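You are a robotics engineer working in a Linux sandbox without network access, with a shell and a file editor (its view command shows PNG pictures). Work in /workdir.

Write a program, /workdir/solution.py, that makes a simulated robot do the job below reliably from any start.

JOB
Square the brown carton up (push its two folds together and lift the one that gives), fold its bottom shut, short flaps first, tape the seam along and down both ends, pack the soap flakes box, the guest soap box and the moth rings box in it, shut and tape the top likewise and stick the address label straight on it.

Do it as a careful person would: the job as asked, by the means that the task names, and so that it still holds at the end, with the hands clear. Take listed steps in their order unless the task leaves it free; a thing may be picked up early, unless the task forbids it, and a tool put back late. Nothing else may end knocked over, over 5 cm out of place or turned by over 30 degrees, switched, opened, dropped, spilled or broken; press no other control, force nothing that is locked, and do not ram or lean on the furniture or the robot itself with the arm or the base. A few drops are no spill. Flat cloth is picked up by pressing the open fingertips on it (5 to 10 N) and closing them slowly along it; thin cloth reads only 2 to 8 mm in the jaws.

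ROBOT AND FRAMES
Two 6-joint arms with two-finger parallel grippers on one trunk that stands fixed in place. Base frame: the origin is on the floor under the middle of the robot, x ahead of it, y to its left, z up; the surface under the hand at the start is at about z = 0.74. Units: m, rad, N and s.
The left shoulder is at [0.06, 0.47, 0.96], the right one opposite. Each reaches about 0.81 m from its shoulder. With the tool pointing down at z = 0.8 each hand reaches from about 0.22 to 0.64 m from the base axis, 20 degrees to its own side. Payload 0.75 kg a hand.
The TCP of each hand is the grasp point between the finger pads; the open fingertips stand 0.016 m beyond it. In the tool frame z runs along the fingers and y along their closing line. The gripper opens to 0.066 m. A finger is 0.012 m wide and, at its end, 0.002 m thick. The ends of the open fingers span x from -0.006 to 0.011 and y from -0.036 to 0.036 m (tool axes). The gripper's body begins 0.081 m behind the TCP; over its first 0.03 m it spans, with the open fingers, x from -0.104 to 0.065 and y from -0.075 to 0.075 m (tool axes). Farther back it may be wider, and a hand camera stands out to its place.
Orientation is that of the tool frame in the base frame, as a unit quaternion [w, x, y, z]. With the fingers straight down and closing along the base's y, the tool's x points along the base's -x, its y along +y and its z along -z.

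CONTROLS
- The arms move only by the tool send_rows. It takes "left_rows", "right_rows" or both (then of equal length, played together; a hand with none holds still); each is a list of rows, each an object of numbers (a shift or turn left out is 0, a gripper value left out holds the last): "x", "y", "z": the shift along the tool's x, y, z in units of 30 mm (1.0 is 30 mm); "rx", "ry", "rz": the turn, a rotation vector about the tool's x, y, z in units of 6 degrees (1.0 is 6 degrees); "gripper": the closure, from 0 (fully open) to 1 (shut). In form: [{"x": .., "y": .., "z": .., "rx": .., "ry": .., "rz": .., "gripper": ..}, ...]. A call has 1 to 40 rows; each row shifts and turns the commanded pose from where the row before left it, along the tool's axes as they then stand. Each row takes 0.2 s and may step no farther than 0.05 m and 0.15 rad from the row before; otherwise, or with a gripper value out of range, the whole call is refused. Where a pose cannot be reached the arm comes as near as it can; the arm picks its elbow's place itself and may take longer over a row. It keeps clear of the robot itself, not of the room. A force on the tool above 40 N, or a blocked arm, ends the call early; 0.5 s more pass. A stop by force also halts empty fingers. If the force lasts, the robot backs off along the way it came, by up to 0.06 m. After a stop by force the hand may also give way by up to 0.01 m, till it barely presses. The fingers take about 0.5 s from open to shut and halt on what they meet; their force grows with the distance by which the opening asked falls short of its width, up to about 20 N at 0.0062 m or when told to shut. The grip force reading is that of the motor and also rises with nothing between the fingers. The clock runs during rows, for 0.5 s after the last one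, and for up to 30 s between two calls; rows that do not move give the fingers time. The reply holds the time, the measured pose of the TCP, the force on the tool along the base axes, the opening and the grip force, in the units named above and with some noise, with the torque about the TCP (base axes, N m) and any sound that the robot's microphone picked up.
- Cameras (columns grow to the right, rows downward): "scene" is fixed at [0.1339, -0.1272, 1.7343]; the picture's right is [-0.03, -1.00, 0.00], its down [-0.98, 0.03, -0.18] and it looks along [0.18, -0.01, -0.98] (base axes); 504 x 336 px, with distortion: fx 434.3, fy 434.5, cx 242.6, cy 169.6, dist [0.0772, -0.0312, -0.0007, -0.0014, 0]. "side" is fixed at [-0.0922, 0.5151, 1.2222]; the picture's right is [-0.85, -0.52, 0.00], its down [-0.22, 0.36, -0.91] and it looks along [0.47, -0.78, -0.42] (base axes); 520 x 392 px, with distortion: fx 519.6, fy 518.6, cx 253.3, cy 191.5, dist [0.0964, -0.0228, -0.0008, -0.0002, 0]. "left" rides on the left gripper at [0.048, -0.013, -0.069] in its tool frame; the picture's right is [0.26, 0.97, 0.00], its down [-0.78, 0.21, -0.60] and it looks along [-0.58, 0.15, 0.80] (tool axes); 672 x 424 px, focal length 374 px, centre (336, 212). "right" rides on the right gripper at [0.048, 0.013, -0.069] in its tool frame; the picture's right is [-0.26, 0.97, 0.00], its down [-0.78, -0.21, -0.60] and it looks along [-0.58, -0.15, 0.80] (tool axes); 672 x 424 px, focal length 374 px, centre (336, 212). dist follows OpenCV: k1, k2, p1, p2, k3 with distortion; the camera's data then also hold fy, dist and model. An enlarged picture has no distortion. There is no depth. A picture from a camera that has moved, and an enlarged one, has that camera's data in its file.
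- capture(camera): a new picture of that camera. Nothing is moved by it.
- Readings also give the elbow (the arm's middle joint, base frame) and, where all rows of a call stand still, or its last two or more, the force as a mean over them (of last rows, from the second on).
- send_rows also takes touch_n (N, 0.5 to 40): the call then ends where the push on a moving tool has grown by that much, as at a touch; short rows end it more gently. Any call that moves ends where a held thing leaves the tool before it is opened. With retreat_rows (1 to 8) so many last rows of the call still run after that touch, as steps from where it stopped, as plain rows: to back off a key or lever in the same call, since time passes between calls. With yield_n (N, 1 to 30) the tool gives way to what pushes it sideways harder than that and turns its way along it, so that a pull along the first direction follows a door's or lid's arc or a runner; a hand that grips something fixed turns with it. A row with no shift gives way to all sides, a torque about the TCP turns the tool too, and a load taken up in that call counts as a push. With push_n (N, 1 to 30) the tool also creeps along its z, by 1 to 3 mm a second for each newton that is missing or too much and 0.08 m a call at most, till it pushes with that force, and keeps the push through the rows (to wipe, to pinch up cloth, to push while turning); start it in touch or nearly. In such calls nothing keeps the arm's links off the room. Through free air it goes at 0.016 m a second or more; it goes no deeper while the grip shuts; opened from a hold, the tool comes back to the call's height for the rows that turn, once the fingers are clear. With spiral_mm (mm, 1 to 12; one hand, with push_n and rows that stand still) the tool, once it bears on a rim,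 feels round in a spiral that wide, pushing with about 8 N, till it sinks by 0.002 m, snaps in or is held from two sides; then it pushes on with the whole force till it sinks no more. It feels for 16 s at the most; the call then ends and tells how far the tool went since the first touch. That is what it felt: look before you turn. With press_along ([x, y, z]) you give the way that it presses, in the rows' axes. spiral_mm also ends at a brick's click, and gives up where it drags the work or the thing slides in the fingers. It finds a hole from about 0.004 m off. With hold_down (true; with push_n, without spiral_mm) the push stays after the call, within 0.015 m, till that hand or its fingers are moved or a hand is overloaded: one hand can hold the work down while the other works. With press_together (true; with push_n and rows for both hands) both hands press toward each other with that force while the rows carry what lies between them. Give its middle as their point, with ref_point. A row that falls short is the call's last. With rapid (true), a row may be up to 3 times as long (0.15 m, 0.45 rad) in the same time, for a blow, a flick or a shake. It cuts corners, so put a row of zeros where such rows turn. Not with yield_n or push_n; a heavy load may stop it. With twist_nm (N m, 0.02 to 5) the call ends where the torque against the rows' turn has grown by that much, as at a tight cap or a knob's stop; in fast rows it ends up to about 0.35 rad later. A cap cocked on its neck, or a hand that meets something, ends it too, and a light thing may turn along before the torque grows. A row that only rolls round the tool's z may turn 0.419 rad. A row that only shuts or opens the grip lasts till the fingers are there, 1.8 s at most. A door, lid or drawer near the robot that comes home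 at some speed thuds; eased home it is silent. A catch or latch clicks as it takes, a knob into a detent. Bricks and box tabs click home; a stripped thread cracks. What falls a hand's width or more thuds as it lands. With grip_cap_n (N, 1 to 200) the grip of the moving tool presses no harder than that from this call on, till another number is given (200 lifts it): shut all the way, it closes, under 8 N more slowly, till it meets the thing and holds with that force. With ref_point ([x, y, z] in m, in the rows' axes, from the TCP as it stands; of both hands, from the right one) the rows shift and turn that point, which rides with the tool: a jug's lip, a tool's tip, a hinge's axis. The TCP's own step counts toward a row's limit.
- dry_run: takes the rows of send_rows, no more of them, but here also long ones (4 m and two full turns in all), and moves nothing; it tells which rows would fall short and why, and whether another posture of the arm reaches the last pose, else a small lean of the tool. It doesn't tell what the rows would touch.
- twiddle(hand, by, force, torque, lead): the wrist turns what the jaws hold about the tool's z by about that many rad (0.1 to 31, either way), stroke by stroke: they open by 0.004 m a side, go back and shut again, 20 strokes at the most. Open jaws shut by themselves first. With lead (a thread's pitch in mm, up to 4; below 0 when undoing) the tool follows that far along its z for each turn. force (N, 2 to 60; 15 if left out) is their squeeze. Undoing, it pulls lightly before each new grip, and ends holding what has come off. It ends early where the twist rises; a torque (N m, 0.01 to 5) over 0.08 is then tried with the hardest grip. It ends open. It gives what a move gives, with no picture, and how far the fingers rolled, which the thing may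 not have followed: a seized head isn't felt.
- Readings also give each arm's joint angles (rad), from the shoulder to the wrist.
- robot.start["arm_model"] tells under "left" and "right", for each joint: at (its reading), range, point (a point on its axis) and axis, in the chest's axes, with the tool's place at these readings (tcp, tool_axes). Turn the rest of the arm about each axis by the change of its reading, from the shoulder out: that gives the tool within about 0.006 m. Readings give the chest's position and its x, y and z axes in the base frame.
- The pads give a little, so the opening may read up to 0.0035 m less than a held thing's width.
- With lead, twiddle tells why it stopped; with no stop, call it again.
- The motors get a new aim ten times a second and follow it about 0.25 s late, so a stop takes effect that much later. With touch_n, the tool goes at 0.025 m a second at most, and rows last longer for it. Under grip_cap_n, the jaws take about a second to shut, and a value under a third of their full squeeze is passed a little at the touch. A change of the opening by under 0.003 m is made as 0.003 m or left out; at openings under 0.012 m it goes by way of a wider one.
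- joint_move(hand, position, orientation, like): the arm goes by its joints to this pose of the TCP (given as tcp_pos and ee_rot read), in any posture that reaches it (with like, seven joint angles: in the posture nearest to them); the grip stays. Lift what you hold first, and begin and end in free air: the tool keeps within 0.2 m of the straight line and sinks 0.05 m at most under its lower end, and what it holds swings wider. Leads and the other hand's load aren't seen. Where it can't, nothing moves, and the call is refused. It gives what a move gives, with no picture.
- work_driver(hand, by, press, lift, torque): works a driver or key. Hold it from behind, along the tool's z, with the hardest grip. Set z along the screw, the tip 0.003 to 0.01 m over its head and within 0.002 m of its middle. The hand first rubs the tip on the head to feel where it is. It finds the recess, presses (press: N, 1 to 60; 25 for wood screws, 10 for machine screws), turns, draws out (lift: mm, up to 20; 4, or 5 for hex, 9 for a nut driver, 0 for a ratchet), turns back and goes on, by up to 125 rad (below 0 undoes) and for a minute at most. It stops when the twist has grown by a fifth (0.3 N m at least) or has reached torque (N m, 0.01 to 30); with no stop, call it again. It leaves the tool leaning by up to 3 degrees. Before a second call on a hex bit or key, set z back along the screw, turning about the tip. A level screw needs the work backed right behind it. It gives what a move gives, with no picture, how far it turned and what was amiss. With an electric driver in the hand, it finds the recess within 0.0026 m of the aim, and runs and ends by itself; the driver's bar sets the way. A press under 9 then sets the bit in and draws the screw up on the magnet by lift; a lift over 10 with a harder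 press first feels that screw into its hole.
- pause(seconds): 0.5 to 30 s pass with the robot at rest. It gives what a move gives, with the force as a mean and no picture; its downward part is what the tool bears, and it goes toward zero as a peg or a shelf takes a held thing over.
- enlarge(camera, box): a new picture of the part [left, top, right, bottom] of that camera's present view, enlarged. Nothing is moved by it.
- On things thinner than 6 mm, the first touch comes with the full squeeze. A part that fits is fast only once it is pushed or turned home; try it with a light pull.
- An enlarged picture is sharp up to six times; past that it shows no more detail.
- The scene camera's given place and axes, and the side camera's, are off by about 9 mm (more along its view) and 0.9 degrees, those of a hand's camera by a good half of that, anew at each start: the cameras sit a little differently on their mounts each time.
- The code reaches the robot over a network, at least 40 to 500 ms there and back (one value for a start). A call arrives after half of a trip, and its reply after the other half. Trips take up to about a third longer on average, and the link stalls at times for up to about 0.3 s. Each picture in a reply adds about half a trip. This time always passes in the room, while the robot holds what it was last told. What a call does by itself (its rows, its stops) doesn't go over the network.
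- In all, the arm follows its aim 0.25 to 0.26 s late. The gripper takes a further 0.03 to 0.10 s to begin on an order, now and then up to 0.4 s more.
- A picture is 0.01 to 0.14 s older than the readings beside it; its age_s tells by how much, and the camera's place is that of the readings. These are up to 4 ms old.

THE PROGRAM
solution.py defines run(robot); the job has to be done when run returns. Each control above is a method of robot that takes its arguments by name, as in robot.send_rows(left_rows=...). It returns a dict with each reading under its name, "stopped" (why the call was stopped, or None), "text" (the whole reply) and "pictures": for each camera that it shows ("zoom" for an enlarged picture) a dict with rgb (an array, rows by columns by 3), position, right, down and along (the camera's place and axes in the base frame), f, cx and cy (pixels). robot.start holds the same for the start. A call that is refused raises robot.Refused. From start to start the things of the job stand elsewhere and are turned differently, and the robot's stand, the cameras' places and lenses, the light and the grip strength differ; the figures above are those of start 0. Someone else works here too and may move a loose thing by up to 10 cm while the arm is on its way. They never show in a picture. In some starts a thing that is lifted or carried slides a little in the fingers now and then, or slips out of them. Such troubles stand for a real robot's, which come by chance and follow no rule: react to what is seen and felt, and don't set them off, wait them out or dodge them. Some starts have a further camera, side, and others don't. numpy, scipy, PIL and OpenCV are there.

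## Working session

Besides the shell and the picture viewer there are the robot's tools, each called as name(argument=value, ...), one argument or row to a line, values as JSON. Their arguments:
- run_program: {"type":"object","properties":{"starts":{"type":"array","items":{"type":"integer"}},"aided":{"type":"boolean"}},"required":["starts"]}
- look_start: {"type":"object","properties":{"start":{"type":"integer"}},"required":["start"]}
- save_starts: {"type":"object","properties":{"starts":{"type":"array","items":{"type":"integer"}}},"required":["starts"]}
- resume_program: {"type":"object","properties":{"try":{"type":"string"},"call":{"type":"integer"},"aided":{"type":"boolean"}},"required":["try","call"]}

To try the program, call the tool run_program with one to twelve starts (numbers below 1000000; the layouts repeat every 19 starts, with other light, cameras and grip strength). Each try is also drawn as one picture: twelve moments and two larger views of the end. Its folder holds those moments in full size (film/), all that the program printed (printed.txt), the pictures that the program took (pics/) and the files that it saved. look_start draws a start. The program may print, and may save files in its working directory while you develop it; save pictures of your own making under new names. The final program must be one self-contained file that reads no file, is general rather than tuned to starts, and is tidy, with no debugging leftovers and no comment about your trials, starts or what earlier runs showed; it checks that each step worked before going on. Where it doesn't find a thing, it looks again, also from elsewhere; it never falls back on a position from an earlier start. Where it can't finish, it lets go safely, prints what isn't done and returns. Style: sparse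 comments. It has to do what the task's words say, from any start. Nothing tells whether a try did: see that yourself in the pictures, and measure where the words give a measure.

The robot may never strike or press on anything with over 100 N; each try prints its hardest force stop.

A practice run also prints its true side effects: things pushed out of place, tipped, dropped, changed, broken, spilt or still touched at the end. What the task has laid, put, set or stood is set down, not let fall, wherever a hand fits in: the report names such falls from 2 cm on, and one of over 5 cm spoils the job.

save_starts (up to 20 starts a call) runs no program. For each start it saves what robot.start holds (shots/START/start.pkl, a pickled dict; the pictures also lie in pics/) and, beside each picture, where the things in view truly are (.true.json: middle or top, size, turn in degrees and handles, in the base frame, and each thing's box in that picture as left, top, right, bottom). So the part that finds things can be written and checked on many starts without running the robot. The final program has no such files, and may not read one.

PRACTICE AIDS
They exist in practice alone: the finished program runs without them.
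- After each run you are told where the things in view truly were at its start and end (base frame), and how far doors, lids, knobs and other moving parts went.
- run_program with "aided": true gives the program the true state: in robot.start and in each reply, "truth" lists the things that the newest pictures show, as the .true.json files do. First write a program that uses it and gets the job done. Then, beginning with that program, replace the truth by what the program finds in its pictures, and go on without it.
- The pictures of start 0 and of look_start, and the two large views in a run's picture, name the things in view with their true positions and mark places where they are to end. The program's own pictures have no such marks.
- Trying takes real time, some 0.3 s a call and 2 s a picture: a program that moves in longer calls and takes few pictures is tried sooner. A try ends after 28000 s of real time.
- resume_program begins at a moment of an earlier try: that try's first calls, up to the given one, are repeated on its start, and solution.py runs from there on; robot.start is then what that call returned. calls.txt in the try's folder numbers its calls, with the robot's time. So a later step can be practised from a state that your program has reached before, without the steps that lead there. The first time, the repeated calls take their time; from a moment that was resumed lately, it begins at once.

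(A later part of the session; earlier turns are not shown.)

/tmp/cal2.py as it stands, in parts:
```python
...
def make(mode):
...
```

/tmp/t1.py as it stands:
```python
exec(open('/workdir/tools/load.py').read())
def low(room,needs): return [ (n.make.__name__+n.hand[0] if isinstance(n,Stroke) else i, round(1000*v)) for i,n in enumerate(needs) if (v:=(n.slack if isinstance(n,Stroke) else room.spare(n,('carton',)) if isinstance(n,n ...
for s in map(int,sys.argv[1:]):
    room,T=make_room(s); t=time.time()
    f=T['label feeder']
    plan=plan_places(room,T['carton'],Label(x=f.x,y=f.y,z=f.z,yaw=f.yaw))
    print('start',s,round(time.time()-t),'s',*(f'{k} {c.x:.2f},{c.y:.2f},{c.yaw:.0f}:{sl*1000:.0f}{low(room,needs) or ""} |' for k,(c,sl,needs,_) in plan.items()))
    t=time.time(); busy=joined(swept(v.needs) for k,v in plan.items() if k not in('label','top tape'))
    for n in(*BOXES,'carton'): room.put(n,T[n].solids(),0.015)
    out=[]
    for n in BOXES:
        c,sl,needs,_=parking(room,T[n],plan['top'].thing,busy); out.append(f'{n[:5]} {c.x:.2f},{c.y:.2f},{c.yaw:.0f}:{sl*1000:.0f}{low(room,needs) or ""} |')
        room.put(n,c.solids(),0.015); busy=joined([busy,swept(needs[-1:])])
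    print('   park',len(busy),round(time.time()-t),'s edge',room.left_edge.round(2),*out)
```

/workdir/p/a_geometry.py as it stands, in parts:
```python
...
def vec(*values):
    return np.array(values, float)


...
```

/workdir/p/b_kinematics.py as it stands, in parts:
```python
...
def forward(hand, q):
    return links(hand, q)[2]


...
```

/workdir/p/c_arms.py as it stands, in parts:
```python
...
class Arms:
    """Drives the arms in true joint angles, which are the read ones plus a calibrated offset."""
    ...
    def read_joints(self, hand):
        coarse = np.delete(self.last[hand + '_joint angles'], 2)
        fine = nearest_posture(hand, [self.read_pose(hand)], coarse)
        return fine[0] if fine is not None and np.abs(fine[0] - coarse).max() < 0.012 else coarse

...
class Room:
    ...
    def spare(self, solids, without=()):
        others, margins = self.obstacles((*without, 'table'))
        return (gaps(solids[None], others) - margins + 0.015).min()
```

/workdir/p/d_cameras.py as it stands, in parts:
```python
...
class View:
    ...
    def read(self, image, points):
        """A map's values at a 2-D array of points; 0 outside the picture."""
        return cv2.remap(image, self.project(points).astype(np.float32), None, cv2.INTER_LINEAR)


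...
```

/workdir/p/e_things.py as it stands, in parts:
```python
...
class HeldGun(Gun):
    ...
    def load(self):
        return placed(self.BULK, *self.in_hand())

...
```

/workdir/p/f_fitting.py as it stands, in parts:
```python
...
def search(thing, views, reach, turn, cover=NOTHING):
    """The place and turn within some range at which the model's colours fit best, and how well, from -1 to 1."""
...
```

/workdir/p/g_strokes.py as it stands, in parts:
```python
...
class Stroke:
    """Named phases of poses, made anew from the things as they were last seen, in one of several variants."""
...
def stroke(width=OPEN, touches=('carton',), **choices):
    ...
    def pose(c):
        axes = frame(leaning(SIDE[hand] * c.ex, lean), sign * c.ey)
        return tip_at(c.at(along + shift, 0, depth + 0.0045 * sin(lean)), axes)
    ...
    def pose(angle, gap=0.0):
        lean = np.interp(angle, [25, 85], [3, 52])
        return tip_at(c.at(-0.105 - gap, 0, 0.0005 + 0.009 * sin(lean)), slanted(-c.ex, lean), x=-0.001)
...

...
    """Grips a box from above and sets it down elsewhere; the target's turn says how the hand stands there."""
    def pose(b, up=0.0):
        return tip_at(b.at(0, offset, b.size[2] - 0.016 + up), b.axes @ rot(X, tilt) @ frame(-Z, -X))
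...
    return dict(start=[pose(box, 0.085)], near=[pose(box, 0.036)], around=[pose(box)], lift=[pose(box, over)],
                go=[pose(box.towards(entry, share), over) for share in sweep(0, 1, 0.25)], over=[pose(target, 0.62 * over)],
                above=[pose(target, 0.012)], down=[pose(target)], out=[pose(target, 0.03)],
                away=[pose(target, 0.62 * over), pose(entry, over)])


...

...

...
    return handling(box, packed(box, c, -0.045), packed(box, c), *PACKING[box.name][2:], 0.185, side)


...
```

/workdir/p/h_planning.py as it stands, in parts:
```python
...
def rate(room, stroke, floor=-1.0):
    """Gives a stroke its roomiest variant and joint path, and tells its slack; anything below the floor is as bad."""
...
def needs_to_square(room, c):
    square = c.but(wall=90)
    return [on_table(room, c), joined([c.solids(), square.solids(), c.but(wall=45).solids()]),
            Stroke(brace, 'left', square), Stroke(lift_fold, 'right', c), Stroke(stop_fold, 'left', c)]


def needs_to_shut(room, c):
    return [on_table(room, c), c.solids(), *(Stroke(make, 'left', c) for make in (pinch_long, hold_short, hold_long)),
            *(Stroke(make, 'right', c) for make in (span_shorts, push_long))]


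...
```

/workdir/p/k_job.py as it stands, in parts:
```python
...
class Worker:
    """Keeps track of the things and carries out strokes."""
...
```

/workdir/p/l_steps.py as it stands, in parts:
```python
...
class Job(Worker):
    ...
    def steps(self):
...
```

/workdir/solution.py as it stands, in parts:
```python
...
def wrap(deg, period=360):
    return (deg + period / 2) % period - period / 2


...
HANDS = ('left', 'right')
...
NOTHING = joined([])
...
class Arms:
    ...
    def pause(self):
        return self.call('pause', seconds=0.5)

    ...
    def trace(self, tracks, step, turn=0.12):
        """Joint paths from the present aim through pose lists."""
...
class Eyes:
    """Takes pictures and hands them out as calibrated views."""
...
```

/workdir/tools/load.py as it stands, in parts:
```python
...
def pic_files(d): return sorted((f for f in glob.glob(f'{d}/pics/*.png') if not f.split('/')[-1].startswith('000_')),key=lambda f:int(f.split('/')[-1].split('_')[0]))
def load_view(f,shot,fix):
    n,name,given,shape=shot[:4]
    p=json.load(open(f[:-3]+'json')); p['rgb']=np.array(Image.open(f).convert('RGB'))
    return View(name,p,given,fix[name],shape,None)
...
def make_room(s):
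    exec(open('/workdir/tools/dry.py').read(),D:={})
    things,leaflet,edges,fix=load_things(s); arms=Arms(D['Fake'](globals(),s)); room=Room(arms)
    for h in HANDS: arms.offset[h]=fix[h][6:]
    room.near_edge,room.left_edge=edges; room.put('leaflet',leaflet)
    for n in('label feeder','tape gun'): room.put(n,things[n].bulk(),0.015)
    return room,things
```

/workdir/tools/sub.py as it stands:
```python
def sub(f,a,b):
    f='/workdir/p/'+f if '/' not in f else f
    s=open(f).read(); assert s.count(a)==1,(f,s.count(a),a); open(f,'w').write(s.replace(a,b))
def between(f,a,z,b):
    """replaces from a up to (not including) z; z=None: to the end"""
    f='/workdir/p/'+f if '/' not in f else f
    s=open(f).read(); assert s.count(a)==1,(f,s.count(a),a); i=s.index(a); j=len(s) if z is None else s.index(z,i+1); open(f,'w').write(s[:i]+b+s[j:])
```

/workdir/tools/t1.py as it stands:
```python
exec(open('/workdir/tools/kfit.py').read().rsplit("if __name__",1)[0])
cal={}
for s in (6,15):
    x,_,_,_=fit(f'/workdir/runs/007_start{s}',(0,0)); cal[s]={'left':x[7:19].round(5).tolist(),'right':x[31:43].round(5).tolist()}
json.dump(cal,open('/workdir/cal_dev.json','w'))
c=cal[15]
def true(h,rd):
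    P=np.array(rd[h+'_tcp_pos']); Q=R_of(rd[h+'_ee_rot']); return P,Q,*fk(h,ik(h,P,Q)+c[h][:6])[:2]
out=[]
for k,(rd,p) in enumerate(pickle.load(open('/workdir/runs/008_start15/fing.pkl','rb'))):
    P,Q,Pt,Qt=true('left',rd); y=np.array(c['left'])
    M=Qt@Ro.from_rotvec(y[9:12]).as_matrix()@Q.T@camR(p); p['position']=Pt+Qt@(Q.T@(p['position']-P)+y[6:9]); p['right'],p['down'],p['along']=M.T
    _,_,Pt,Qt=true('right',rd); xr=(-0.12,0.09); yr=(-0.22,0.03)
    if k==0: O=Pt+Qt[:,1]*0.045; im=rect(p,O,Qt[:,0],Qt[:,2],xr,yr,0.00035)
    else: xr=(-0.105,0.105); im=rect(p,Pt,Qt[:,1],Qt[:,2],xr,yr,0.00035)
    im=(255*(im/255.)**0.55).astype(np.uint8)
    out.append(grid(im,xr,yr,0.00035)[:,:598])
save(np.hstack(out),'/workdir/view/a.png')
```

```bash
cd /workdir; python - <<'EOF'
exec(open('/workdir/tools/sub.py').read())
G='g_strokes.py'
sub(G,'''def handling(box, entry, target, tilt, offset, over, sign):''','''def handling(box, entry, target, tilt, offset, over, side):''')
sub(G,'''    box = box.but(yaw=target.yaw + sign * 90 + wrap(box.yaw - target.yaw - sign * 90, 180))
''','''    box = box.but(yaw=target.yaw + side + wrap(box.yaw - target.yaw - side, 90 if box.size[0] == box.size[1] else 180))
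''')
sub(G,'''@stroke(touches=('box',), tilt=(0, 15, -15), sign=(1, -1))
def park_box(hand, box, target, tilt, sign):
    return handling(box, target, target, tilt, 0, 0.1, sign)''','''@stroke(touches=('box',), tilt=(0, 15, -15), side=(45, -45, 135, -135))
def park_box(hand, box, target, tilt, side):
    return handling(box, target, target, tilt, 0, 0.1, side)''')
sub(G,'''@stroke(touches=('carton', *BOXES), sign=(1, -1))
def pack_box(hand, box, c, sign):''','''@stroke(touches=('carton', 'box'), side=(45, -45, 135, -135))
def pack_box(hand, box, c, side):''')
sub(G,'0.185, sign)','0.185, side)')
EOF
cat > p/x_dev.py <<'EOF'
def run(robot):
    import pickle, io, base64, time, traceback, zlib
    G = globals(); out = open('log.txt', 'w'); shots = []; looks = []; trace = []
    class Rec:
        def __init__(s, r): s.r = r; s.n = 0; s.Refused = r.Refused; s.start = r.start; s.truth = {}; s.tag = ''; s.clock = 0
        def __getattr__(s, k):
            def f(**kw):
                try: r = getattr(s.r, k)(**kw)
                except s.Refused as e: say('REFUSED', k, e); raise
                s.n += 1; s.clock = r.get('clock', s.clock)
                for t in r.get('truth') or []: s.truth[t['name']] = dict(t, call=s.n)
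                if 'left_width' in r:
                    heard = [l for l in r['text'].split('\n') if l.startswith('heard')]
                    trace.append((s.n, s.tag, k, {a: b for a, b in r.items() if a not in ('truth', 'text', 'pictures')}, heard))
                    if k != 'pause' or heard or r.get('stopped'):
                        F = lambda h: np.round(r[h + '_wrist_force']).astype(int).tolist()
                        say('  ', s.tag, k[:5], *(f"{h[0].upper()}{F(h)} w{r[h + '_width'] * 1000:.1f}" for h in HANDS if h + '_rows' in kw or kw.get('hand') == h), *heard)
                if r.get('stopped') or 'out of reach' in r['text']: say('STOP', k, r['stopped'], [l for l in r['text'].split('\n') if 'reach' in l])
                return r
            return f
    rec = Rec(robot)
    def say(*a): print(rec.n, *a, file=out, flush=True)
    class P(pickle.Pickler):
        def persistent_id(s, o):
            if o is rec: return '*'
            if callable(o) and G.get(getattr(o, '__name__', None)) is o and getattr(o, '__module__', None) == __name__: return o.__name__
    class U(pickle.Unpickler):
        def persistent_load(s, k): return rec if k == '*' else G[k]
    def dumps(o): b = io.BytesIO(); P(b).dump(o); return b.getvalue()
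    take0, refine0, search0, look0, do0, ready0, views0 = Eyes.take, refine, search, Worker.look, Worker.do, Worker.ready, Worker.views_of
    def take(s, name, box=None):
        v = take0(s, name, box); v.shot = len(shots); shots.append((rec.n, name, v.given, v.robot_shape)); return v
    def refine1(thing, views, spread, cover=NOTHING):
        r = refine0(thing, views, spread, cover); rec.fit = r[0].but(), r[1], [v.shot for v in views], spread, cover; return r
    def show(t): return f'{t.x * 1000:.0f},{t.y * 1000:.0f},{t.yaw:.1f}' + (f' w{t.wall:.0f} n{t.near:.0f} r{t.right:.0f} f{t.far:.0f} l{t.left:.0f}' if isinstance(t, Carton) else '')
    def truth(t):
        T = {k: v for k, v in rec.truth.items() if v['call'] > rec.n - 5}; o = T.get({'carton': 'brown carton', 'tape gun': 'red tape gun'}.get(t.name, t.name))
        s = f"{o['centre']} {o['yaw']} t{o['tilt']}" if o else '-'
        if t.name == 'carton':
            end = 'top' if t.legs else 'bottom'; now = lambda k: '%.0f' % T['brown carton ' + k]['now'] if 'brown carton ' + k in T else '?'
            s += ' w' + now('left wall') + '/' + now('right wall') + ' ' + ' '.join(k[0].upper() + now(f'{k} {end} flap') for k in ('front', 'right', 'back', 'left'))
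        return s
    def look(s, thing, *a, **k):
        before = thing.but(); rec.fit = None; first = len(shots)
        try: return look0(s, thing, *a, **k)
        finally:
            if rec.fit: looks.append((rec.n, rec.tag, before, thing.but(), rec.fit, dict(rec.truth), list(range(first, len(shots)))))
            say(f'LOOK#{len(looks) - 1}', thing.name, show(before), '->', show(rec.fit[0]) if rec.fit else '', f'share {rec.fit[1]:.2f}' if rec.fit else '', ''.join(shots[i][1][0] for i in range(first, len(shots))), '| T', truth(thing))
    def do(s, phase, *strokes, **k): rec.tag = strokes[0].make.__name__ + '.' + phase; return do0(s, phase, *strokes, **k)
    def ready(s, *strokes, **k):
        rec.tag = 'to ' + strokes[0].make.__name__
        try: return ready0(s, *strokes, **k)
        finally: say('READY', *(f'{t.make.__name__} {t.hand} {t.variant} {1000 * (t.slack or 0):.0f}' for t in strokes))
    measure0 = Job.measure_gun
    def measure(s):
        before = s.held.but(); first = len(shots)
        try: return measure0(s)
        finally:
            h = s.held; g = rec.truth.get('red tape gun'); p, R = s.arms.pose('right'); t = ''
            if g and g.get('handles'):
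                a, d = R.T @ (np.array(g['handles'][0]) - p), R.T @ (np.array(g['centre']) - g['handles'][0]); t = (a * 1000).round(), round(math.degrees(math.atan2(-d[0], d[2])), 1)
            if h:
                say(f'GUN#{len(looks)} {h.x * 1000:.1f},{h.y * 1000:.1f},{h.z * 1000:.1f} swing {h.swing:.1f} give {h.give:.1f} | T', t)
                looks.append((rec.n, rec.tag, before, h.but(), rec.fit, dict(rec.truth), list(range(first, len(shots)))))
    Eyes.take, Worker.look, Worker.do, Worker.ready, Job.measure_gun, G['refine'] = take, look, do, ready, measure, refine1
    job, first = Job(rec), 0
    if RESUME:
        job, first, rec.n = U(io.BytesIO(zlib.decompress(base64.b64decode(RESUME)))).load()
    t0 = time.time(); status = 'finished'
    try:
        for i, (what, step, *args) in list(enumerate(job.steps()))[first:LAST]:
            open(f'state{i}.pkl', 'wb').write(dumps((job, i, rec.n))); say(f'STEP {i} {what} clock {rec.clock:.0f} real {time.time() - t0:.0f}')
            job.attempt(step, *args) if hasattr(job, 'attempt') else step(*args)
        open(f'state{i + 1}.pkl', 'wb').write(dumps((job, i + 1, rec.n)))
    except Exception as e:
        status = f'{i} {what}: {e!r}'; say('FAILED', rec.tag, traceback.format_exc()[-700:])
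        try: job.arms.pause(); [job.eyes.take(n) for n in (*job.eyes.fixed, *HANDS)]
        except Exception: pass
    finally:
        open('data.pkl', 'wb').write(dumps(dict(shots=shots, looks=looks, trace=trace, fix=job.eyes.fix, white=job.eyes.white, truth=rec.truth)))
    print(status, f'| call {rec.n} real {time.time() - t0:.0f}')
EOF
cat > tools/build.py <<'EOF'
"""build.py dev [last] | resume RUN STEP [last] | final"""
import sys,glob,base64,zlib,re
a=sys.argv[1:]; src=''.join(open(f).read() for f in sorted(glob.glob('/workdir/p/[a-l]_*.py')))
if a[0]=='final': src+=open('/workdir/p/m_run.py').read()
else:
    R=None; last=a[1:2] if a[0]=='dev' else a[3:4]
    if a[0]=='resume':
        d=f'/workdir/runs/{a[1]}'; R=base64.b64encode(zlib.compress(open(f'{d}/state{a[2]}.pkl','rb').read())).decode()
        print('try',a[1],'call',re.search(rf'^(\d+) STEP {a[2]} .*',open(d+'/log.txt').read(),re.M).group(0))
    src+=f'RESUME={R!r}\nLAST={last[0] if last else None}\n'+open('/workdir/p/x_dev.py').read()
compile(src,'solution.py','exec'); open('/workdir/solution.py','w').write(src); print(len(src.split('\n')),'lines')
EOF
OMP_NUM_THREADS=1 timeout 500 python tools/dryrun.py 3 2>&1 | sed "s/'span_shorts.span.*'tape_left.away': [0-9]*//" | cut -c1-330; python tools/build.py dev
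```

```text
3 clock 893 calls 366 cpu 24 hand gaps {}
2228 lines
```

run_program(
  starts=[1,6,0,9],
  aided=true,
)

```text
start 1: the program ran to its end; ended at 305 s after 195 calls; force stops 0; side effects: none; picture: runs/073_start1/film.png
truly, at the start (base frame, m): brown carton middle [0.424, -0.168, 0.742], turned -107.0 degrees; soap flakes box middle [0.466, 0.095, 0.77], turned -91.0 degrees; brown carton inside top [0.384, -0.156, 0.818], turned -107.0 degrees; guest soap box middle [0.436, 0.196, 0.76], turned -29.0 degrees; moth rings box middle [0.283, 0.086, 0.771], turned -85.0 degrees; address label middle [0.601, 0.123, 0.815], turned -106.0 degrees; brown carton front bottom flap middle [0.342, -0.143, 0.742], turned to 0.0 degrees (shut 90.0, open 0.0); brown carton left wall middle [0.433, -0.139, 0.748], turned to 2.0 degrees (shut 90.0, open 0.0); brown carton left bottom flap middle [0.354, -0.115, 0.748], turned to 0.0 degrees (shut 90.0, open 0.0); brown carton back wall middle [0.381, -0.312, 0.751], turned to 178.0 degrees (shut 90.0, open 0.0); brown carton back bottom flap middle [0.298, -0.287, 0.751], turned to 0.0 degrees (shut 90.0, open 0.0); brown carton right wall middle [0.372, -0.341, 0.744], turned to 2.0 degrees (shut 90.0, open 0.0); brown carton right bottom flap middle [0.293, -0.317, 0.744], turned to -0.0 degrees (shut 90.0, open 0.0); brown carton left top flap middle [0.512, -0.163, 0.748], turned to 0.0 degrees (shut 90.0, open 0.0); brown carton front top flap middle [0.507, -0.193, 0.742], turned to 0.0 degrees (shut 90.0, open 0.0); brown carton back top flap middle [0.464, -0.337, 0.751], turned to 0.0 degrees (shut 90.0, open 0.0)
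truly, at the end (base frame, m): soap flakes box middle [0.455, 0.347, 0.77], turned 1.0 degrees; brown carton inside top [0.322, -0.03, 0.818], turned -104.0 degrees; guest soap box middle [0.338, 0.394, 0.76], turned -90.0 degrees; moth rings box middle [0.482, 0.248, 0.771], turned -90.0 degrees; address label middle [0.601, 0.123, 0.815], turned -106.0 degrees; brown carton left wall middle [0.37, -0.011, 0.748], turned to 2.0 degrees (shut 90.0, open 0.0); brown carton back wall middle [0.327, -0.186, 0.751], turned to 178.0 degrees (shut 90.0, open 0.0); brown carton front bottom flap middle [0.279, -0.02, 0.742], turned to 0.0 degrees (shut 90.0, open 0.0); brown carton front top flap middle [0.447, -0.061, 0.742], turned to 0.0 degrees (shut 90.0, open 0.0); brown carton left bottom flap middle [0.29, 0.009, 0.748], turned to 0.0 degrees (shut 90.0, open 0.0); brown carton left top flap middle [0.45, -0.031, 0.748], turned to 0.0 degrees (shut 90.0, open 0.0); brown carton back bottom flap middle [0.244, -0.165, 0.751], turned to 0.0 degrees (shut 90.0, open 0.0); brown carton back top flap middle [0.411, -0.207, 0.751], turned to 0.0 degrees (shut 90.0, open 0.0); brown carton right wall middle [0.32, -0.215, 0.744], turned to 2.0 degrees (shut 90.0, open 0.0); brown carton right bottom flap middle [0.24, -0.195, 0.744], turned to -0.0 degrees (shut 90.0, open 0.0); brown carton right top flap middle [0.4, -0.235, 0.744], turned to -0.0 degrees (shut 90.0, open 0.0)
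truly, parts that move: brown carton front bottom flap turns from 90 (shut) to 0 (open) degrees: 0 at the start, 0 to 0 on the way, 0 at the end; brown carton left wall turns from 90 (shut) to 0 (open) degrees: 2 at the start, 2 to 2 on the way, 2 at the end; brown carton left bottom flap turns from 90 (shut) to 0 (open) degrees: 0 at the start, 0 to 0 on the way, 0 at the end; brown carton back wall turns from 90 (shut) to 0 (open) degrees: 178 at the start, 178 to 178 on the way, 178 at the end; brown carton back bottom flap turns from 90 (shut) to 0 (open) degrees: 0 at the start, 0 to 0 on the way, 0 at the end; brown carton right wall turns from 90 (shut) to 0 (open) degrees: 2 at the start, 2 to 2 on the way, 2 at the end; brown carton right bottom flap turns from 90 (shut) to 0 (open) degrees: -0 at the start, -0 to -0 on the way, -0 at the end; brown carton left top flap turns from 90 (shut) to 0 (open) degrees: 0 at the start, 0 to 0 on the way, 0 at the end
2 square the carton up: Trouble('the carton does not come to its place') | call 195 real 272

start 6: the program ran to its end; ended at 446 s after 272 calls; force stops 0; side effects: none; picture: runs/073_start6/film.png
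truly, at the start (base frame, m): brown carton middle [0.375, -0.055, 0.742], turned -94.0 degrees; soap flakes box middle [0.381, 0.119, 0.77], turned -148.0 degrees; brown carton inside top [0.333, -0.052, 0.818], turned -94.0 degrees; guest soap box middle [0.365, 0.24, 0.76], turned 172.0 degrees; moth rings box middle [0.243, 0.165, 0.771], turned -102.0 degrees; address label middle [0.513, 0.165, 0.815], turned -86.0 degrees; brown carton left wall middle [0.377, -0.025, 0.748], turned to 2.0 degrees (shut 90.0, open 0.0); brown carton left bottom flap middle [0.295, -0.02, 0.748], turned to 0.0 degrees (shut 90.0, open 0.0); brown carton front bottom flap middle [0.289, -0.05, 0.742], turned to 0.0 degrees (shut 90.0, open 0.0); brown carton back wall middle [0.366, -0.205, 0.751], turned to 178.0 degrees (shut 90.0, open 0.0); brown carton left top flap middle [0.46, -0.031, 0.748], turned to 0.0 degrees (shut 90.0, open 0.0); brown carton back bottom flap middle [0.279, -0.199, 0.751], turned to 0.0 degrees (shut 90.0, open 0.0); brown carton front top flap middle [0.462, -0.061, 0.742], turned to 0.0 degrees (shut 90.0, open 0.0); brown carton right wall middle [0.364, -0.235, 0.744], turned to 2.0 degrees (shut 90.0, open 0.0); brown carton back top flap middle [0.452, -0.211, 0.751], turned to 0.0 degrees (shut 90.0, open 0.0); brown carton right bottom flap middle [0.281, -0.229, 0.744], turned to -0.0 degrees (shut 90.0, open 0.0)
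truly, at the end (base frame, m): brown carton middle [0.265, 0.003, 0.864], turned -88.0 degrees; soap flakes box middle [0.406, 0.443, 0.77], turned -89.0 degrees; brown carton inside top [0.341, 0.006, 0.906], turned -88.0 degrees; guest soap box middle [0.429, 0.347, 0.76], turned -180.0 degrees; moth rings box middle [0.262, 0.419, 0.771], turned -44.0 degrees; address label middle [0.513, 0.165, 0.815], turned -86.0 degrees; brown carton right bottom flap middle [0.344, -0.109, 0.946], turned to -0.0 degrees (shut 90.0, open 0.0); brown carton left bottom flap middle [0.336, 0.079, 0.937], turned to 42.0 degrees (shut 90.0, open 0.0); brown carton right wall middle [0.344, -0.109, 0.864], turned to 83.6 degrees (shut 90.0, open 0.0); brown carton left wall middle [0.338, 0.104, 0.864], turned to 83.6 degrees (shut 90.0, open 0.0); brown carton back bottom flap middle [0.419, -0.008, 0.95], turned to -1.3 degrees (shut 90.0, open 0.0); brown carton front bottom flap middle [0.263, 0.003, 0.95], turned to -2.5 degrees (shut 90.0, open 0.0); brown carton right top flap middle [0.344, -0.109, 0.782], turned to -0.0 degrees (shut 90.0, open 0.0); brown carton left top flap middle [0.338, 0.104, 0.782], turned to 0.0 degrees (shut 90.0, open 0.0); brown carton back wall middle [0.418, -0.008, 0.864], turned to 96.4 degrees (shut 90.0, open 0.0); brown carton back top flap middle [0.418, -0.008, 0.778], turned to 0.2 degrees (shut 90.0, open 0.0)
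truly, parts that move: brown carton left wall turns from 90 (shut) to 0 (open) degrees: 2 at the start, 2 to 91.3 on the way, 83.6 at the end; brown carton left bottom flap turns from 90 (shut) to 0 (open) degrees: 0 at the start, 0 to 85.4 on the way, 42 at the end; brown carton front bottom flap turns from 90 (shut) to 0 (open) degrees: 0 at the start, -2.6 to 0.1 on the way, -2.5 at the end; brown carton back wall turns from 90 (shut) to 0 (open) degrees: 178 at the start, 88.7 to 178 on the way, 96.4 at the end; brown carton left top flap turns from 90 (shut) to 0 (open) degrees: 0 at the start, 0 to 0 on the way, 0 at the end; brown carton back bottom flap turns from 90 (shut) to 0 (open) degrees: 0 at the start, -4.9 to 0 on the way, -1.3 at the end; brown carton front top flap turns from 90 (shut) to 0 (open) degrees: 0 at the start, -0.7 to 0.8 on the way, -0.7 at the end; brown carton right wall turns from 90 (shut) to 0 (open) degrees: 2 at the start, 2 to 91.3 on the way, 83.6 at the end
4 fold the bottom shut: Trouble('the carton does not come to its place') | call 272 real 423

start 0: the program ran to its end; ended at 349 s after 190 calls; force stops 0; side effects: none; picture: runs/073_start0/film.png
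truly, at the start (base frame, m): brown carton middle [0.344, -0.189, 0.742], turned -103.0 degrees; soap flakes box middle [0.309, 0.015, 0.77], turned 15.0 degrees; brown carton inside top [0.303, -0.18, 0.818], turned -103.0 degrees; guest soap box middle [0.327, 0.127, 0.76], turned -74.0 degrees; moth rings box middle [0.227, 0.054, 0.771], turned -115.0 degrees; address label middle [0.468, 0.078, 0.815], turned -112.0 degrees; label feeder middle [0.492, 0.068, 0.777], turned -112.0 degrees; brown carton back wall middle [0.31, -0.335, 0.751], turned to 178.0 degrees (shut 90.0, open 0.0); brown carton back top flap middle [0.394, -0.355, 0.751], turned to 0.0 degrees (shut 90.0, open 0.0); brown carton back bottom flap middle [0.226, -0.316, 0.751], turned to 0.0 degrees (shut 90.0, open 0.0); brown carton left bottom flap middle [0.271, -0.141, 0.748], turned to 0.0 degrees (shut 90.0, open 0.0); brown carton front top flap middle [0.428, -0.209, 0.742], turned to 0.0 degrees (shut 90.0, open 0.0); brown carton left wall middle [0.351, -0.16, 0.748], turned to 2.0 degrees (shut 90.0, open 0.0); brown carton left top flap middle [0.432, -0.179, 0.748], turned to 0.0 degrees (shut 90.0, open 0.0); brown carton front bottom flap middle [0.26, -0.17, 0.742], turned to 0.0 degrees (shut 90.0, open 0.0); carton leaflet middle [0.615, -0.26, 0.873], turned -97.0 degrees
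truly, at the end (base frame, m): brown carton middle [0.316, -0.094, 0.742], turned -99.0 degrees; soap flakes box middle [0.441, 0.368, 0.77], turned 44.0 degrees; brown carton inside top [0.274, -0.087, 0.818], turned -99.0 degrees; guest soap box middle [0.442, 0.247, 0.76], turned -90.0 degrees; moth rings box middle [0.277, 0.391, 0.771], turned -45.0 degrees; address label middle [0.468, 0.078, 0.815], turned -112.0 degrees; brown carton left wall middle [0.321, -0.064, 0.748], turned to 2.0 degrees (shut 90.0, open 0.0); brown carton left bottom flap middle [0.239, -0.051, 0.748], turned to 0.0 degrees (shut 90.0, open 0.0); brown carton left top flap middle [0.402, -0.078, 0.748], turned to 0.0 degrees (shut 90.0, open 0.0); brown carton front bottom flap middle [0.231, -0.08, 0.742], turned to 0.0 degrees (shut 90.0, open 0.0); brown carton front top flap middle [0.401, -0.108, 0.742], turned to 0.0 degrees (shut 90.0, open 0.0); brown carton back wall middle [0.292, -0.242, 0.751], turned to 178.0 degrees (shut 90.0, open 0.0); brown carton back bottom flap middle [0.207, -0.228, 0.751], turned to 0.0 degrees (shut 90.0, open 0.0); brown carton back top flap middle [0.377, -0.256, 0.751], turned to 0.0 degrees (shut 90.0, open 0.0); label feeder middle [0.492, 0.068, 0.777], turned -112.0 degrees; carton leaflet middle [0.615, -0.26, 0.873], turned -97.0 degrees
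truly, parts that move: brown carton back wall turns from 90 (shut) to 0 (open) degrees: 178 at the start, 178 to 178 on the way, 178 at the end; brown carton back top flap turns from 90 (shut) to 0 (open) degrees: 0 at the start, 0 to 0 on the way, 0 at the end; brown carton back bottom flap turns from 90 (shut) to 0 (open) degrees: 0 at the start, 0 to 0 on the way, 0 at the end; brown carton left bottom flap turns from 90 (shut) to 0 (open) degrees: 0 at the start, 0 to 0 on the way, 0 at the end; brown carton front top flap turns from 90 (shut) to 0 (open) degrees: 0 at the start, 0 to 0 on the way, 0 at the end; brown carton left wall turns from 90 (shut) to 0 (open) degrees: 2 at the start, 2 to 2 on the way, 2 at the end; brown carton left top flap turns from 90 (shut) to 0 (open) degrees: 0 at the start, 0 to 0 on the way, 0 at the end; brown carton front bottom flap turns from 90 (shut) to 0 (open) degrees: 0 at the start, 0 to 0 on the way, 0 at the end
2 square the carton up: Trouble('the carton does not come to its place') | call 190 real 292

start 9: the program ran to its end; ended at 435 s after 282 calls; force stops 0; side effects: none; picture: runs/073_start9/film.png
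truly, at the start (base frame, m): brown carton middle [0.349, -0.131, 0.742], turned -93.0 degrees; soap flakes box middle [0.337, 0.082, 0.77], turned -97.0 degrees; brown carton inside top [0.307, -0.128, 0.818], turned -93.0 degrees; guest soap box middle [0.336, 0.19, 0.76], turned -134.0 degrees; moth rings box middle [0.225, 0.115, 0.771], turned -115.0 degrees; address label middle [0.486, 0.107, 0.815], turned -75.0 degrees; brown carton back wall middle [0.34, -0.28, 0.751], turned to 178.0 degrees (shut 90.0, open 0.0); brown carton back top flap middle [0.426, -0.286, 0.751], turned to 0.0 degrees (shut 90.0, open 0.0); carton leaflet middle [0.592, -0.22, 0.873], turned -85.0 degrees; brown carton right wall middle [0.338, -0.311, 0.744], turned to 2.0 degrees (shut 90.0, open 0.0); brown carton left wall middle [0.351, -0.101, 0.748], turned to 2.0 degrees (shut 90.0, open 0.0); brown carton back bottom flap middle [0.254, -0.275, 0.751], turned to 0.0 degrees (shut 90.0, open 0.0); brown carton right top flap middle [0.42, -0.315, 0.744], turned to -0.0 degrees (shut 90.0, open 0.0); brown carton front top flap middle [0.435, -0.136, 0.742], turned to 0.0 degrees (shut 90.0, open 0.0); brown carton left top flap middle [0.433, -0.106, 0.748], turned to 0.0 degrees (shut 90.0, open 0.0); brown carton right bottom flap middle [0.256, -0.306, 0.744], turned to -0.0 degrees (shut 90.0, open 0.0)
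truly, at the end (base frame, m): brown carton middle [0.262, 0.005, 0.864], turned -88.0 degrees; soap flakes box middle [0.448, 0.328, 0.77], turned 1.0 degrees; brown carton inside top [0.338, 0.009, 0.906], turned -88.0 degrees; guest soap box middle [0.351, 0.424, 0.76], turned -89.0 degrees; moth rings box middle [0.235, 0.323, 0.771], turned -88.0 degrees; address label middle [0.486, 0.107, 0.815], turned -75.0 degrees; brown carton right bottom flap middle [0.343, -0.106, 0.946], turned to -0.0 degrees (shut 90.0, open 0.0); brown carton left bottom flap middle [0.333, 0.082, 0.937], turned to 40.7 degrees (shut 90.0, open 0.0); brown carton right wall middle [0.343, -0.106, 0.864], turned to 83.6 degrees (shut 90.0, open 0.0); brown carton left wall middle [0.334, 0.107, 0.864], turned to 83.6 degrees (shut 90.0, open 0.0); brown carton back bottom flap middle [0.416, -0.005, 0.95], turned to -1.2 degrees (shut 90.0, open 0.0); brown carton front bottom flap middle [0.26, 0.005, 0.95], turned to -2.3 degrees (shut 90.0, open 0.0); brown carton right top flap middle [0.343, -0.106, 0.782], turned to 0.0 degrees (shut 90.0, open 0.0); brown carton left top flap middle [0.334, 0.107, 0.782], turned to -0.0 degrees (shut 90.0, open 0.0); brown carton back wall middle [0.415, -0.005, 0.864], turned to 96.4 degrees (shut 90.0, open 0.0); brown carton back top flap middle [0.415, -0.005, 0.778], turned to 0.6 degrees (shut 90.0, open 0.0)
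truly, parts that move: brown carton back wall turns from 90 (shut) to 0 (open) degrees: 178 at the start, 87.2 to 178 on the way, 96.4 at the end; brown carton back top flap turns from 90 (shut) to 0 (open) degrees: 0 at the start, 0 to 5.2 on the way, 0.6 at the end; brown carton right wall turns from 90 (shut) to 0 (open) degrees: 2 at the start, 2 to 92.8 on the way, 83.6 at the end; brown carton left wall turns from 90 (shut) to 0 (open) degrees: 2 at the start, 2 to 92.9 on the way, 83.6 at the end; brown carton back bottom flap turns from 90 (shut) to 0 (open) degrees: 0 at the start, -4.8 to 0 on the way, -1.2 at the end; brown carton right top flap turns from 90 (shut) to 0 (open) degrees: -0 at the start, -0 to -0 on the way, 0 at the end; brown carton front top flap turns from 90 (shut) to 0 (open) degrees: 0 at the start, -0.1 to 0.4 on the way, -0.1 at the end; brown carton left top flap turns from 90 (shut) to 0 (open) degrees: 0 at the start, 0 to 0 on the way, -0 at the end
4 fold the bottom shut: Trouble('the carton does not come to its place') | call 282 real 419
```

```bash
cd /workdir; cat > tools/lg.sh <<'EOF'
#!/bin/bash
# lg.sh RUN FROMSTEP [TOSTEP] [grep pattern]
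awk -v a=$2 -v b=${3:-99} '$2=="STEP"{s=$3} s>=a&&s<=b' /workdir/runs/$1/log.txt | grep -E "${4:-.}" | sed 's/ send_ / /; s/, /,/g; s/  */ /g' | cut -c1-${W:-190}
EOF
chmod +x tools/lg.sh; tools/lg.sh 073_start1 2 2 'LOOK|drag\.(press|go)|READY'; tools/lg.sh 073_start6 2 9 'LOOK|STEP|READY|STOP|fold|squee|upright'
```

```text
154 READY drag right {'lean': 25,'sign': 1,'shift': 0} 15
157 LOOK#9 carton 419,-167,-106.2 w2 n0 r0 f0 l0 -> 418,-166,-106.4 w2 n0 r0 f0 l0 share 0.90 sr | T - w2/2 F0 R-0 B0 L0
159 drag.press R[-11,-7,22] w66.1
160 drag.go R[-3,-10,15] w65.8
166 LOOK#10 carton 350,-30,-90.0 w2 n0 r0 f0 l0 -> 388,-50,-112.2 w2 n0 r0 f0 l0 share 0.95 srs | T - w2/2 F0 R-0 B0 L0
169 READY drag left {'lean': 25,'sign': 1,'shift': -0.05} 14
172 LOOK#11 carton 388,-50,-112.2 w2 n0 r0 f0 l0 -> 388,-49,-112.4 w2 n0 r0 f0 l0 share 0.95 sl | T - w2/2 F0 R-0 B0 L0
174 drag.press L[-6,7,5] w65.8
175 drag.go L[10,-8,1] w65.5
179 LOOK#12 carton 350,-30,-90.0 w2 n0 r0 f0 l0 -> 360,-39,-103.5 w2 n0 r0 f0 l0 share 0.96 sl | T - w2/2 F0 R-0 B0 L0
180 READY drag left {'lean': 25,'sign': 1,'shift': 0} 15
183 LOOK#13 carton 360,-39,-103.5 w2 n0 r0 f0 l0 -> 360,-40,-103.5 w2 n0 r0 f0 l0 share 0.93 sl | T - w2/2 F0 R-0 B0 L0
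185 drag.press L[-6,11,5] w65.8
186 drag.go L[8,-12,2] w65.8
190 LOOK#14 carton 350,-30,-90.0 w2 n0 r0 f0 l0 -> 358,-38,-103.7 w2 n0 r0 f0 l0 share 0.96 sl | T - w2/2 F0 R-0 B0 L0
151 STEP 2 square the carton up clock 257 real 217
153 READY drag left {'lean': 25,'sign': 1,'shift': -0.05} 14
156 LOOK#9 carton 373,-53,-94.0 w2 n0 r0 f0 l0 -> 374,-53,-93.8 w2 n0 r0 f0 l0 share 0.91 sl | T [0.375,-0.055,0.742] -94.0 t0 w2/2 F0 R-0 B0 L0
163 LOOK#10 carton 336,-30,-90.0 w2 n0 r0 f0 l0 -> 346,-36,-90.5 w2 n0 r0 f0 l0 share 0.92 sl | T [0.348,-0.038,0.742] -90.0 t0 w2/2 F0 R-0 B0 L0
164 to stop_fold L[4,-6,-3] w65.8
165 to stop_fold R[3,0,3] w66.0
165 READY stop_fold left {} 13 lift_fold right {'lean': 30} 15
169 LOOK#11 carton 346,-36,-90.5 w2 n0 r0 f0 l0 -> 346,-37,-90.6 w2 n0 r0 f0 l0 share 0.91 slr | T [0.348,-0.038,0.742] -90.0 t0 w2/2 F0 R-0 B0 L0
170 stop_fold.near L[-5,7,2] w65.8 R[-3,-1,4] w66.0
171 stop_fold.down L[-4,4,3] w65.8 R[-5,-2,4] w66.0
172 stop_fold.squeeze L[-7,18,7] w66.0 R[-3,-16,9] w66.0
173 stop_fold.squeeze L[-3,16,14] w66.0 R[5,-13,-6] w66.0
174 stop_fold.squeeze L[-2,17,11] w66.0 R[-2,-11,-4] w66.0
175 stop_fold.squeeze L[6,9,6] w66.0 R[-2,-14,1] w66.0
176 stop_fold.upright L[0,7,4] w65.8 R[-4,-10,18] w65.8
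177 stop_fold.away L[-2,0,-5] w65.8
181 LOOK#12 carton 346,-37,-90.6 w90 n0 r0 f0 l0 -> 351,-34,-90.8 w90 n0 r0 f0 l0 share 0.94 slr | T [0.353,-0.033,0.742] -91.0 t0 w90/90 F? R-0 B0 L0
185 READY brace left {'swing': 30,'dip': 0.45,'sign': 1} 14
187 brace.fold L[-8,11,2] w0.0
189 lift_fold.lift R[-2,-4,-4] w66.0
190 lift_fold.away R[-1,-1,-5] w66.0
194 LOOK#13 carton 351,-34,-90.8 w85 n0 r0 f0 l50 -> 351,-22,-91.5 w84 n0 r0 f0 l49 share 0.93 slr | T [0.352,-0.022,0.743] -92.0 t1 w84/84 F-2 R-0 B-1 L42
194 STEP 3 stand it on its head clock 324 real 300
199 READY carry left {'twist': -18,'tilt': 7,'sign': 1} 15 carry right {'twist': -18,'tilt': 7,'sign': -1} 15
203 LOOK#14 carton 351,-22,-91.5 w84 n0 r0 f0 l49 -> 352,-22,-91.1 w84 n0 r0 f0 l49 share 0.76 slr | T - w84/84 F-2 R-0 B-1 L42
212 LOOK#15 carton 335,-0,-90.0 w76 n0 r0 f0 l49 -> 335,1,-88.3 w83 n-2 r1 f-1 l43 share 0.69 s | T [0.259,0.008,0.864] -88.0 t90 w84/84 F-3 R-0 B-1 L42
212 STEP 4 fold the bottom shut clock 360 real 337
218 READY carry left {'twist': -18,'tilt': 7,'sign': 1} 15 carry right {'twist': -18,'tilt': 7,'sign': 1} 15
222 LOOK#16 carton 335,1,-88.3 w83 n-2 r1 f-1 l43 -> 335,1,-88.2 w83 n-2 r1 f-1 l43 share 0.81 slr | T [0.259,0.008,0.864] -88.0 t90 w84/84 F-3 R-0 B-1 L42
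233 LOOK#17 carton 335,-0,-90.0 w83 n-2 r1 f-1 l43 -> 338,-3,-88.8 w83 n-4 r1 f-2 l43 share 0.81 slr | T [0.262,0.004,0.864] -89.0 t90 w84/84 F-2 R-0 B-1 L42
235 READY carry left {'twist': -18,'tilt': 7,'sign': 1} 15 carry right {'twist': -18,'tilt': 7,'sign': 1} 15
239 LOOK#18 carton 338,-3,-88.8 w83 n-4 r1 f-2 l43 -> 338,-3,-88.8 w83 n-4 r1 f-2 l43 share 0.82 slr | T [0.262,0.004,0.864] -89.0 t90 w84/84 F-2 R-0 B-1 L42
250 LOOK#19 carton 335,-0,-90.0 w83 n-2 r1 f-1 l43 -> 336,-2,-89.0 w83 n-3 r0 f-2 l43 share 0.82 slr | T [0.261,0.005,0.864] -89.0 t90 w84/84 F-2 R-0 B-1 L42
252 READY carry left {'twist': -18,'tilt': 7,'sign': 1} 15 carry right {'twist': -18,'tilt': 7,'sign': 1} 15
256 LOOK#20 carton 336,-2,-89.0 w83 n-3 r0 f-2 l43 -> 337,-2,-89.1 w83 n-3 r0 f-2 l43 share 0.80 slr | T [0.261,0.005,0.864] -89.0 t90 w84/84 F-2 R-0 B-1 L42
267 LOOK#21 carton 335,-0,-90.0 w83 n-2 r1 f-1 l43 -> 340,-3,-88.2 w83 n-4 r1 f-2 l43 share 0.81 slr | T [0.265,0.003,0.864] -88.0 t90 w84/84 F-2 R-0 B-1 L42
```

```bash
cd /workdir; cat >> tools/load.py <<'EOF'
exec(''.join(open(f).read() for f in sorted(glob.glob('/workdir/p/[k-l]_*.py'))))
class _U(pickle.Unpickler):
    def persistent_load(s,k): return None if k=='*' else globals()[k]
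def state(run,i): return _U(open(f'/workdir/runs/{run}/state{i}.pkl','rb')).load()[0]
def data(run):
    D=_U(open(f'/workdir/runs/{run}/data.pkl','rb')).load(); F=pic_files(f'/workdir/runs/{run}'); D['files']=F[len(F)-len(D['shots']):]
    def view(i):
        v=load_view(D['files'][i],D['shots'][i],D['fix']); v.white=D['white'][v.name]; return v
    D['view']=view; return D
def low(room,needs): return [(n.make.__name__+n.hand[0] if isinstance(n,Stroke) else i, round(1000*v)) for i,n in enumerate(needs) if (v:=(rate(room,n) if isinstance(n,Stroke) else room.spare(n,('carton',)) if isinstance(n,np.ndarray) else n))<0.01]
EOF
sed -i '2d' tools/dryrun.py; sed -i '2d' /tmp/t1.py
cat > /tmp/t2.py <<'EOF'
exec(open('/workdir/tools/load.py').read())
j=state('073_start6',4); c=j.carton; print(low(j.room,needs_to_shut(j.room,c)))
s=Stroke(hold_short,'left',c); rate(j.room,s); print(s.variant, s.path.min(0),s.path.max(0))
for s in range(12):
    room,T=make_room(s); c=T['carton']; out=[]
    for mk,h in((stop_fold,'left'),(lift_fold,'right')):
        def part(hand,c,mk=mk,**k): return {p:v for p,v in mk(hand,c,**k).items() if p in('start','near','down','squeeze')}
        part.variants,part.width,part.touches=mk.variants,mk.width,mk.touches
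        out.append(round(1000*rate(room,Stroke(part,h,c))))
    print(s,round(c.x,3),round(c.y,3),round(c.yaw),out,low(room,needs_to_square(room,c)))
EOF
python /tmp/t2.py 2>&1 | cut -c1-220
```

```text
[('push_longr', -1000)]
{'sign': 1} [ 0.426 -0.007  1.923  0.944  0.671 -0.33 ] [0.621 0.317 2.049 1.258 0.954 0.046]
0 0.356 -0.19 -103 [-1000, 15] [(1, -6), ('stop_foldl', -1000)]
1 0.419 -0.168 -106 [-1000, 15] [(1, 8), ('stop_foldl', -1000)]
2 0.387 -0.158 -85 [-10, -21] [('lift_foldr', -21), ('stop_foldl', -10)]
3 0.314 -0.056 -81 [15, 15] [(1, -9), ('bracel', -9)]
4 0.354 -0.084 -84 [15, 15] [('bracel', 7)]
5 0.288 -0.076 -77 [13, 15] [(1, -41), ('bracel', -7), ('stop_foldl', -6)]
6 0.374 -0.054 -94 [15, 15] [('stop_foldl', -12)]
7 0.425 -0.253 -97 [-1000, 13] [(1, 4), ('stop_foldl', -1000)]
8 0.4 -0.195 -89 [-1000, 2] [('lift_foldr', 2), ('stop_foldl', -1000)]
9 0.35 -0.135 -94 [15, 15] [(1, -13), ('stop_foldl', -10)]
10 0.42 -0.131 -118 [-1000, 15] [(1, -1), ('stop_foldl', -1000)]
11 0.472 0.019 -83 [15, 15] [(1, -1), ('lift_foldr', -1000)]
```

```bash
cd /workdir; cat >> tools/load.py <<'EOF'
def tips(D,a,b,hands=HANDS):
    """true fingertip middle after calls a..b"""
    for n,tag,k,r,heard in D['trace']:
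        if a<=n<=b and k!='pause':
            out=[]
            for h in hands:
                A=Arms.__new__(Arms); A.last=r; p,R=forward(h,A.read_joints(h)+D['fix'][h][6:])
                out+=[h[0].upper(),((p+R@vec(.0035,0,.016))*1000).round(1),'y',R[:,1].round(2),'F',np.round(r[h+'_wrist_force'])]
            print(n,tag,*out,*heard)
EOF
cat > /tmp/t2.py <<'EOF'
exec(open('/workdir/tools/load.py').read())
D=data('073_start1'); tips(D,158,161,['right']); tips(D,173,176,['left']); tips(D,184,187,['left']); print(state('073_start1',2).carton.z)
D=data('073_start6'); tips(D,170,176)
EOF
python /tmp/t2.py 2>&1 | cut -c1-220 | sed 's/  */ /g'; tools/lg.sh 073_start0 2 2 'LOOK|READY' | cut -c1-120; cat src/e3.py | head -20 | cut -c1-220
```

```text
158 drag.near R [ 402. -222.9 761.3] y [ 0.96 -0.28 0.01] F [2. 1. 2.]
159 drag.press R [ 403. -221.1 754.2] y [ 0.96 -0.28 0. ] F [-11. -7. 22.]
160 drag.go R [361.6 -88.2 756.8] y [ 1. -0.02 0.02] F [ -3. -10. 15.]
161 drag.away R [349.2 -90.3 800.4] y [ 1. 0. -0.] F [-1. -0. -5.]
173 drag.near L [382.9 -59.8 763.8] y [ 0.92 -0.39 0.01] F [ 1. -2. 3.]
174 drag.press L [384. -60.8 750. ] y [ 0.92 -0.39 0.01] F [-6. 7. 5.]
175 drag.go L [356.6 -41.3 750.5] y [1. 0.01 0.01] F [10. -8. 1.]
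176 drag.away L [348.1 -37.6 796.5] y [ 1. -0. -0.01] F [-1. 0. -5.]
184 drag.near L [ 347.3 -102.5 767.7] y [ 0.97 -0.24 0.01] F [ 0. -0. 2.]
185 drag.press L [ 346.1 -101.4 751.5] y [ 0.97 -0.24 0.01] F [-6. 11. 5.]
186 drag.go L [349.1 -94.9 751.3] y [1. 0. 0.01] F [ 8. -12. 2.]
187 drag.away L [345.7 -87.7 794.2] y [ 1. -0. -0.01] F [-1. 1. -5.]
0.7378460851860356
170 stop_fold.near L [348.1 83.2 753.9] y [ 1. -0.01 -0. ] F [-5. 7. 2.] R [ 345.1 -307.9 756.3] y [-1. 0.01 -0. ] F [-3. -1. 4.]
171 stop_fold.down L [348.4 78.6 744.2] y [ 1. -0.01 0. ] F [-4. 4. 3.] R [ 345.6 -306.8 745.6] y [-1. 0.01 -0.01] F [-5. -2. 4.]
172 stop_fold.squeeze L [349.6 78.4 742.5] y [ 1. -0.02 -0. ] F [-7. 18. 7.] R [ 350.7 -291.7 743. ] y [-1. 0.02 -0.02] F [ -3. -16. 9.]
173 stop_fold.squeeze L [350.1 78.3 742.4] y [ 1. -0.01 -0. ] F [-3. 16. 14.] R [ 345.6 -290.1 756.9] y [-1. 0.01 -0.01] F [ 5. -13. -6.]
174 stop_fold.squeeze L [351.2 76.5 742.7] y [ 1. -0.01 0. ] F [-2. 17. 11.] R [ 341.3 -286.2 787.6] y [-1. 0. 0.] F [ -2. -11. -4.]
175 stop_fold.squeeze L [351.4 75.4 742.1] y [ 1. -0.01 0.01] F [6. 9. 6.] R [ 343.9 -275. 814.5] y [-1. 0.01 -0. ] F [ -2. -14. 1.]
176 stop_fold.upright L [353.1 75.5 744.3] y [ 1. -0.01 0.01] F [0. 7. 4.] R [ 351.5 -146.7 894.5] y [-1. 0.01 -0.03] F [ -4. -10. 18.]
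151 READY drag right {'lean': 25,'sign': 1,'shift': 0} 15
154 LOOK#9 carton 356,-191,-102.8 w2 n0 r0 f0 l0 -> 355,-191,-103.2 w2 n0 r0 f0 l0 share 0.85 sr | T [0.344,-0.189,0.742
161 LOOK#10 carton 326,-92,-90.0 w2 n0 r0 f0 l0 -> 347,-104,-106.1 w2 n0 r0 f0 l0 share 0.79 sr | T [0.337,-0.103,0.742]
164 READY drag left {'lean': 42,'sign': 1,'shift': -0.05} 10
167 LOOK#11 carton 347,-104,-106.1 w2 n0 r0 f0 l0 -> 349,-104,-106.1 w2 n0 r0 f0 l0 share 0.81 sl | T [0.337,-0.103,0.74
174 LOOK#12 carton 326,-92,-90.0 w2 n0 r0 f0 l0 -> 330,-96,-99.3 w2 n0 r0 f0 l0 share 0.78 sl | T [0.318,-0.096,0.742] -
175 READY drag left {'lean': 25,'sign': 1,'shift': -0.05} 14
178 LOOK#13 carton 330,-96,-99.3 w2 n0 r0 f0 l0 -> 330,-98,-99.2 w2 n0 r0 f0 l0 share 0.73 sl | T [0.318,-0.096,0.742] -
185 LOOK#14 carton 326,-92,-90.0 w2 n0 r0 f0 l0 -> 328,-95,-98.7 w2 n0 r0 f0 l0 share 0.76 sl | T [0.316,-0.094,0.742] -
def lean(Q,deg,roll='rail'):
    ex=Q[:,0]; z=-Z*cos(deg)+ex*sin(deg)
    return frame(z,-ex*cos(deg)-Z*sin(deg)) if roll=='rail' else frame_x(z,-Z)
def run(robot):
    b=Bot(robot,CAL)
    b.cap('scene'); O,Q=cframe(b)
    P=lambda x,y,z: O+Q@[x,y,z]
    look_=lambda t,c=('side',): st(b,t,c,P(0.08,-0.03,0.05),0.19)
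    if STAGE is None:
        for n,p in (('moth rings box',(0.3,0.52)),('guest soap box',(0.4,0.47)),('soap flakes box',(0.3,0.41))): park(b,n,p)
        b.mark('parked')
    if STAGE in(None,'parked'):
        R=lean(Q,0); b.jmove(right=tip(P(0.02,0,0.06),R)); b.move(right=tip(P(0.02,0,0.005),R),step=0.015); b.rep('right')
        O=A([0.35,0.0,0.74]); Q=rot(Z,-90)
        b.move(right=tip(P(0.02,0,0.005),lean(Q,0)),step=0.01); b.rep('right'); b.by('right',0.08*Z); look_('slid'); O,Q=cframe(b)
        b.mark('slid')
    if STAGE in(None,'parked','slid'):
        RL=lean(Q,15); RR=lean(Q,-45,'cam'); R2=lean(Q,40)
        F=lambda x,y,z,R=RL: tip(P(x,y,z),R,0.034)
        b.goto('right',tip(P(0.095,0.03,0.07),RR),tip(P(0.095,0.03,0),RR)); b.grip('right',0); b.goto('left',F(0.036,-0.108,0.07),F(0.036,-0.108,0))
```

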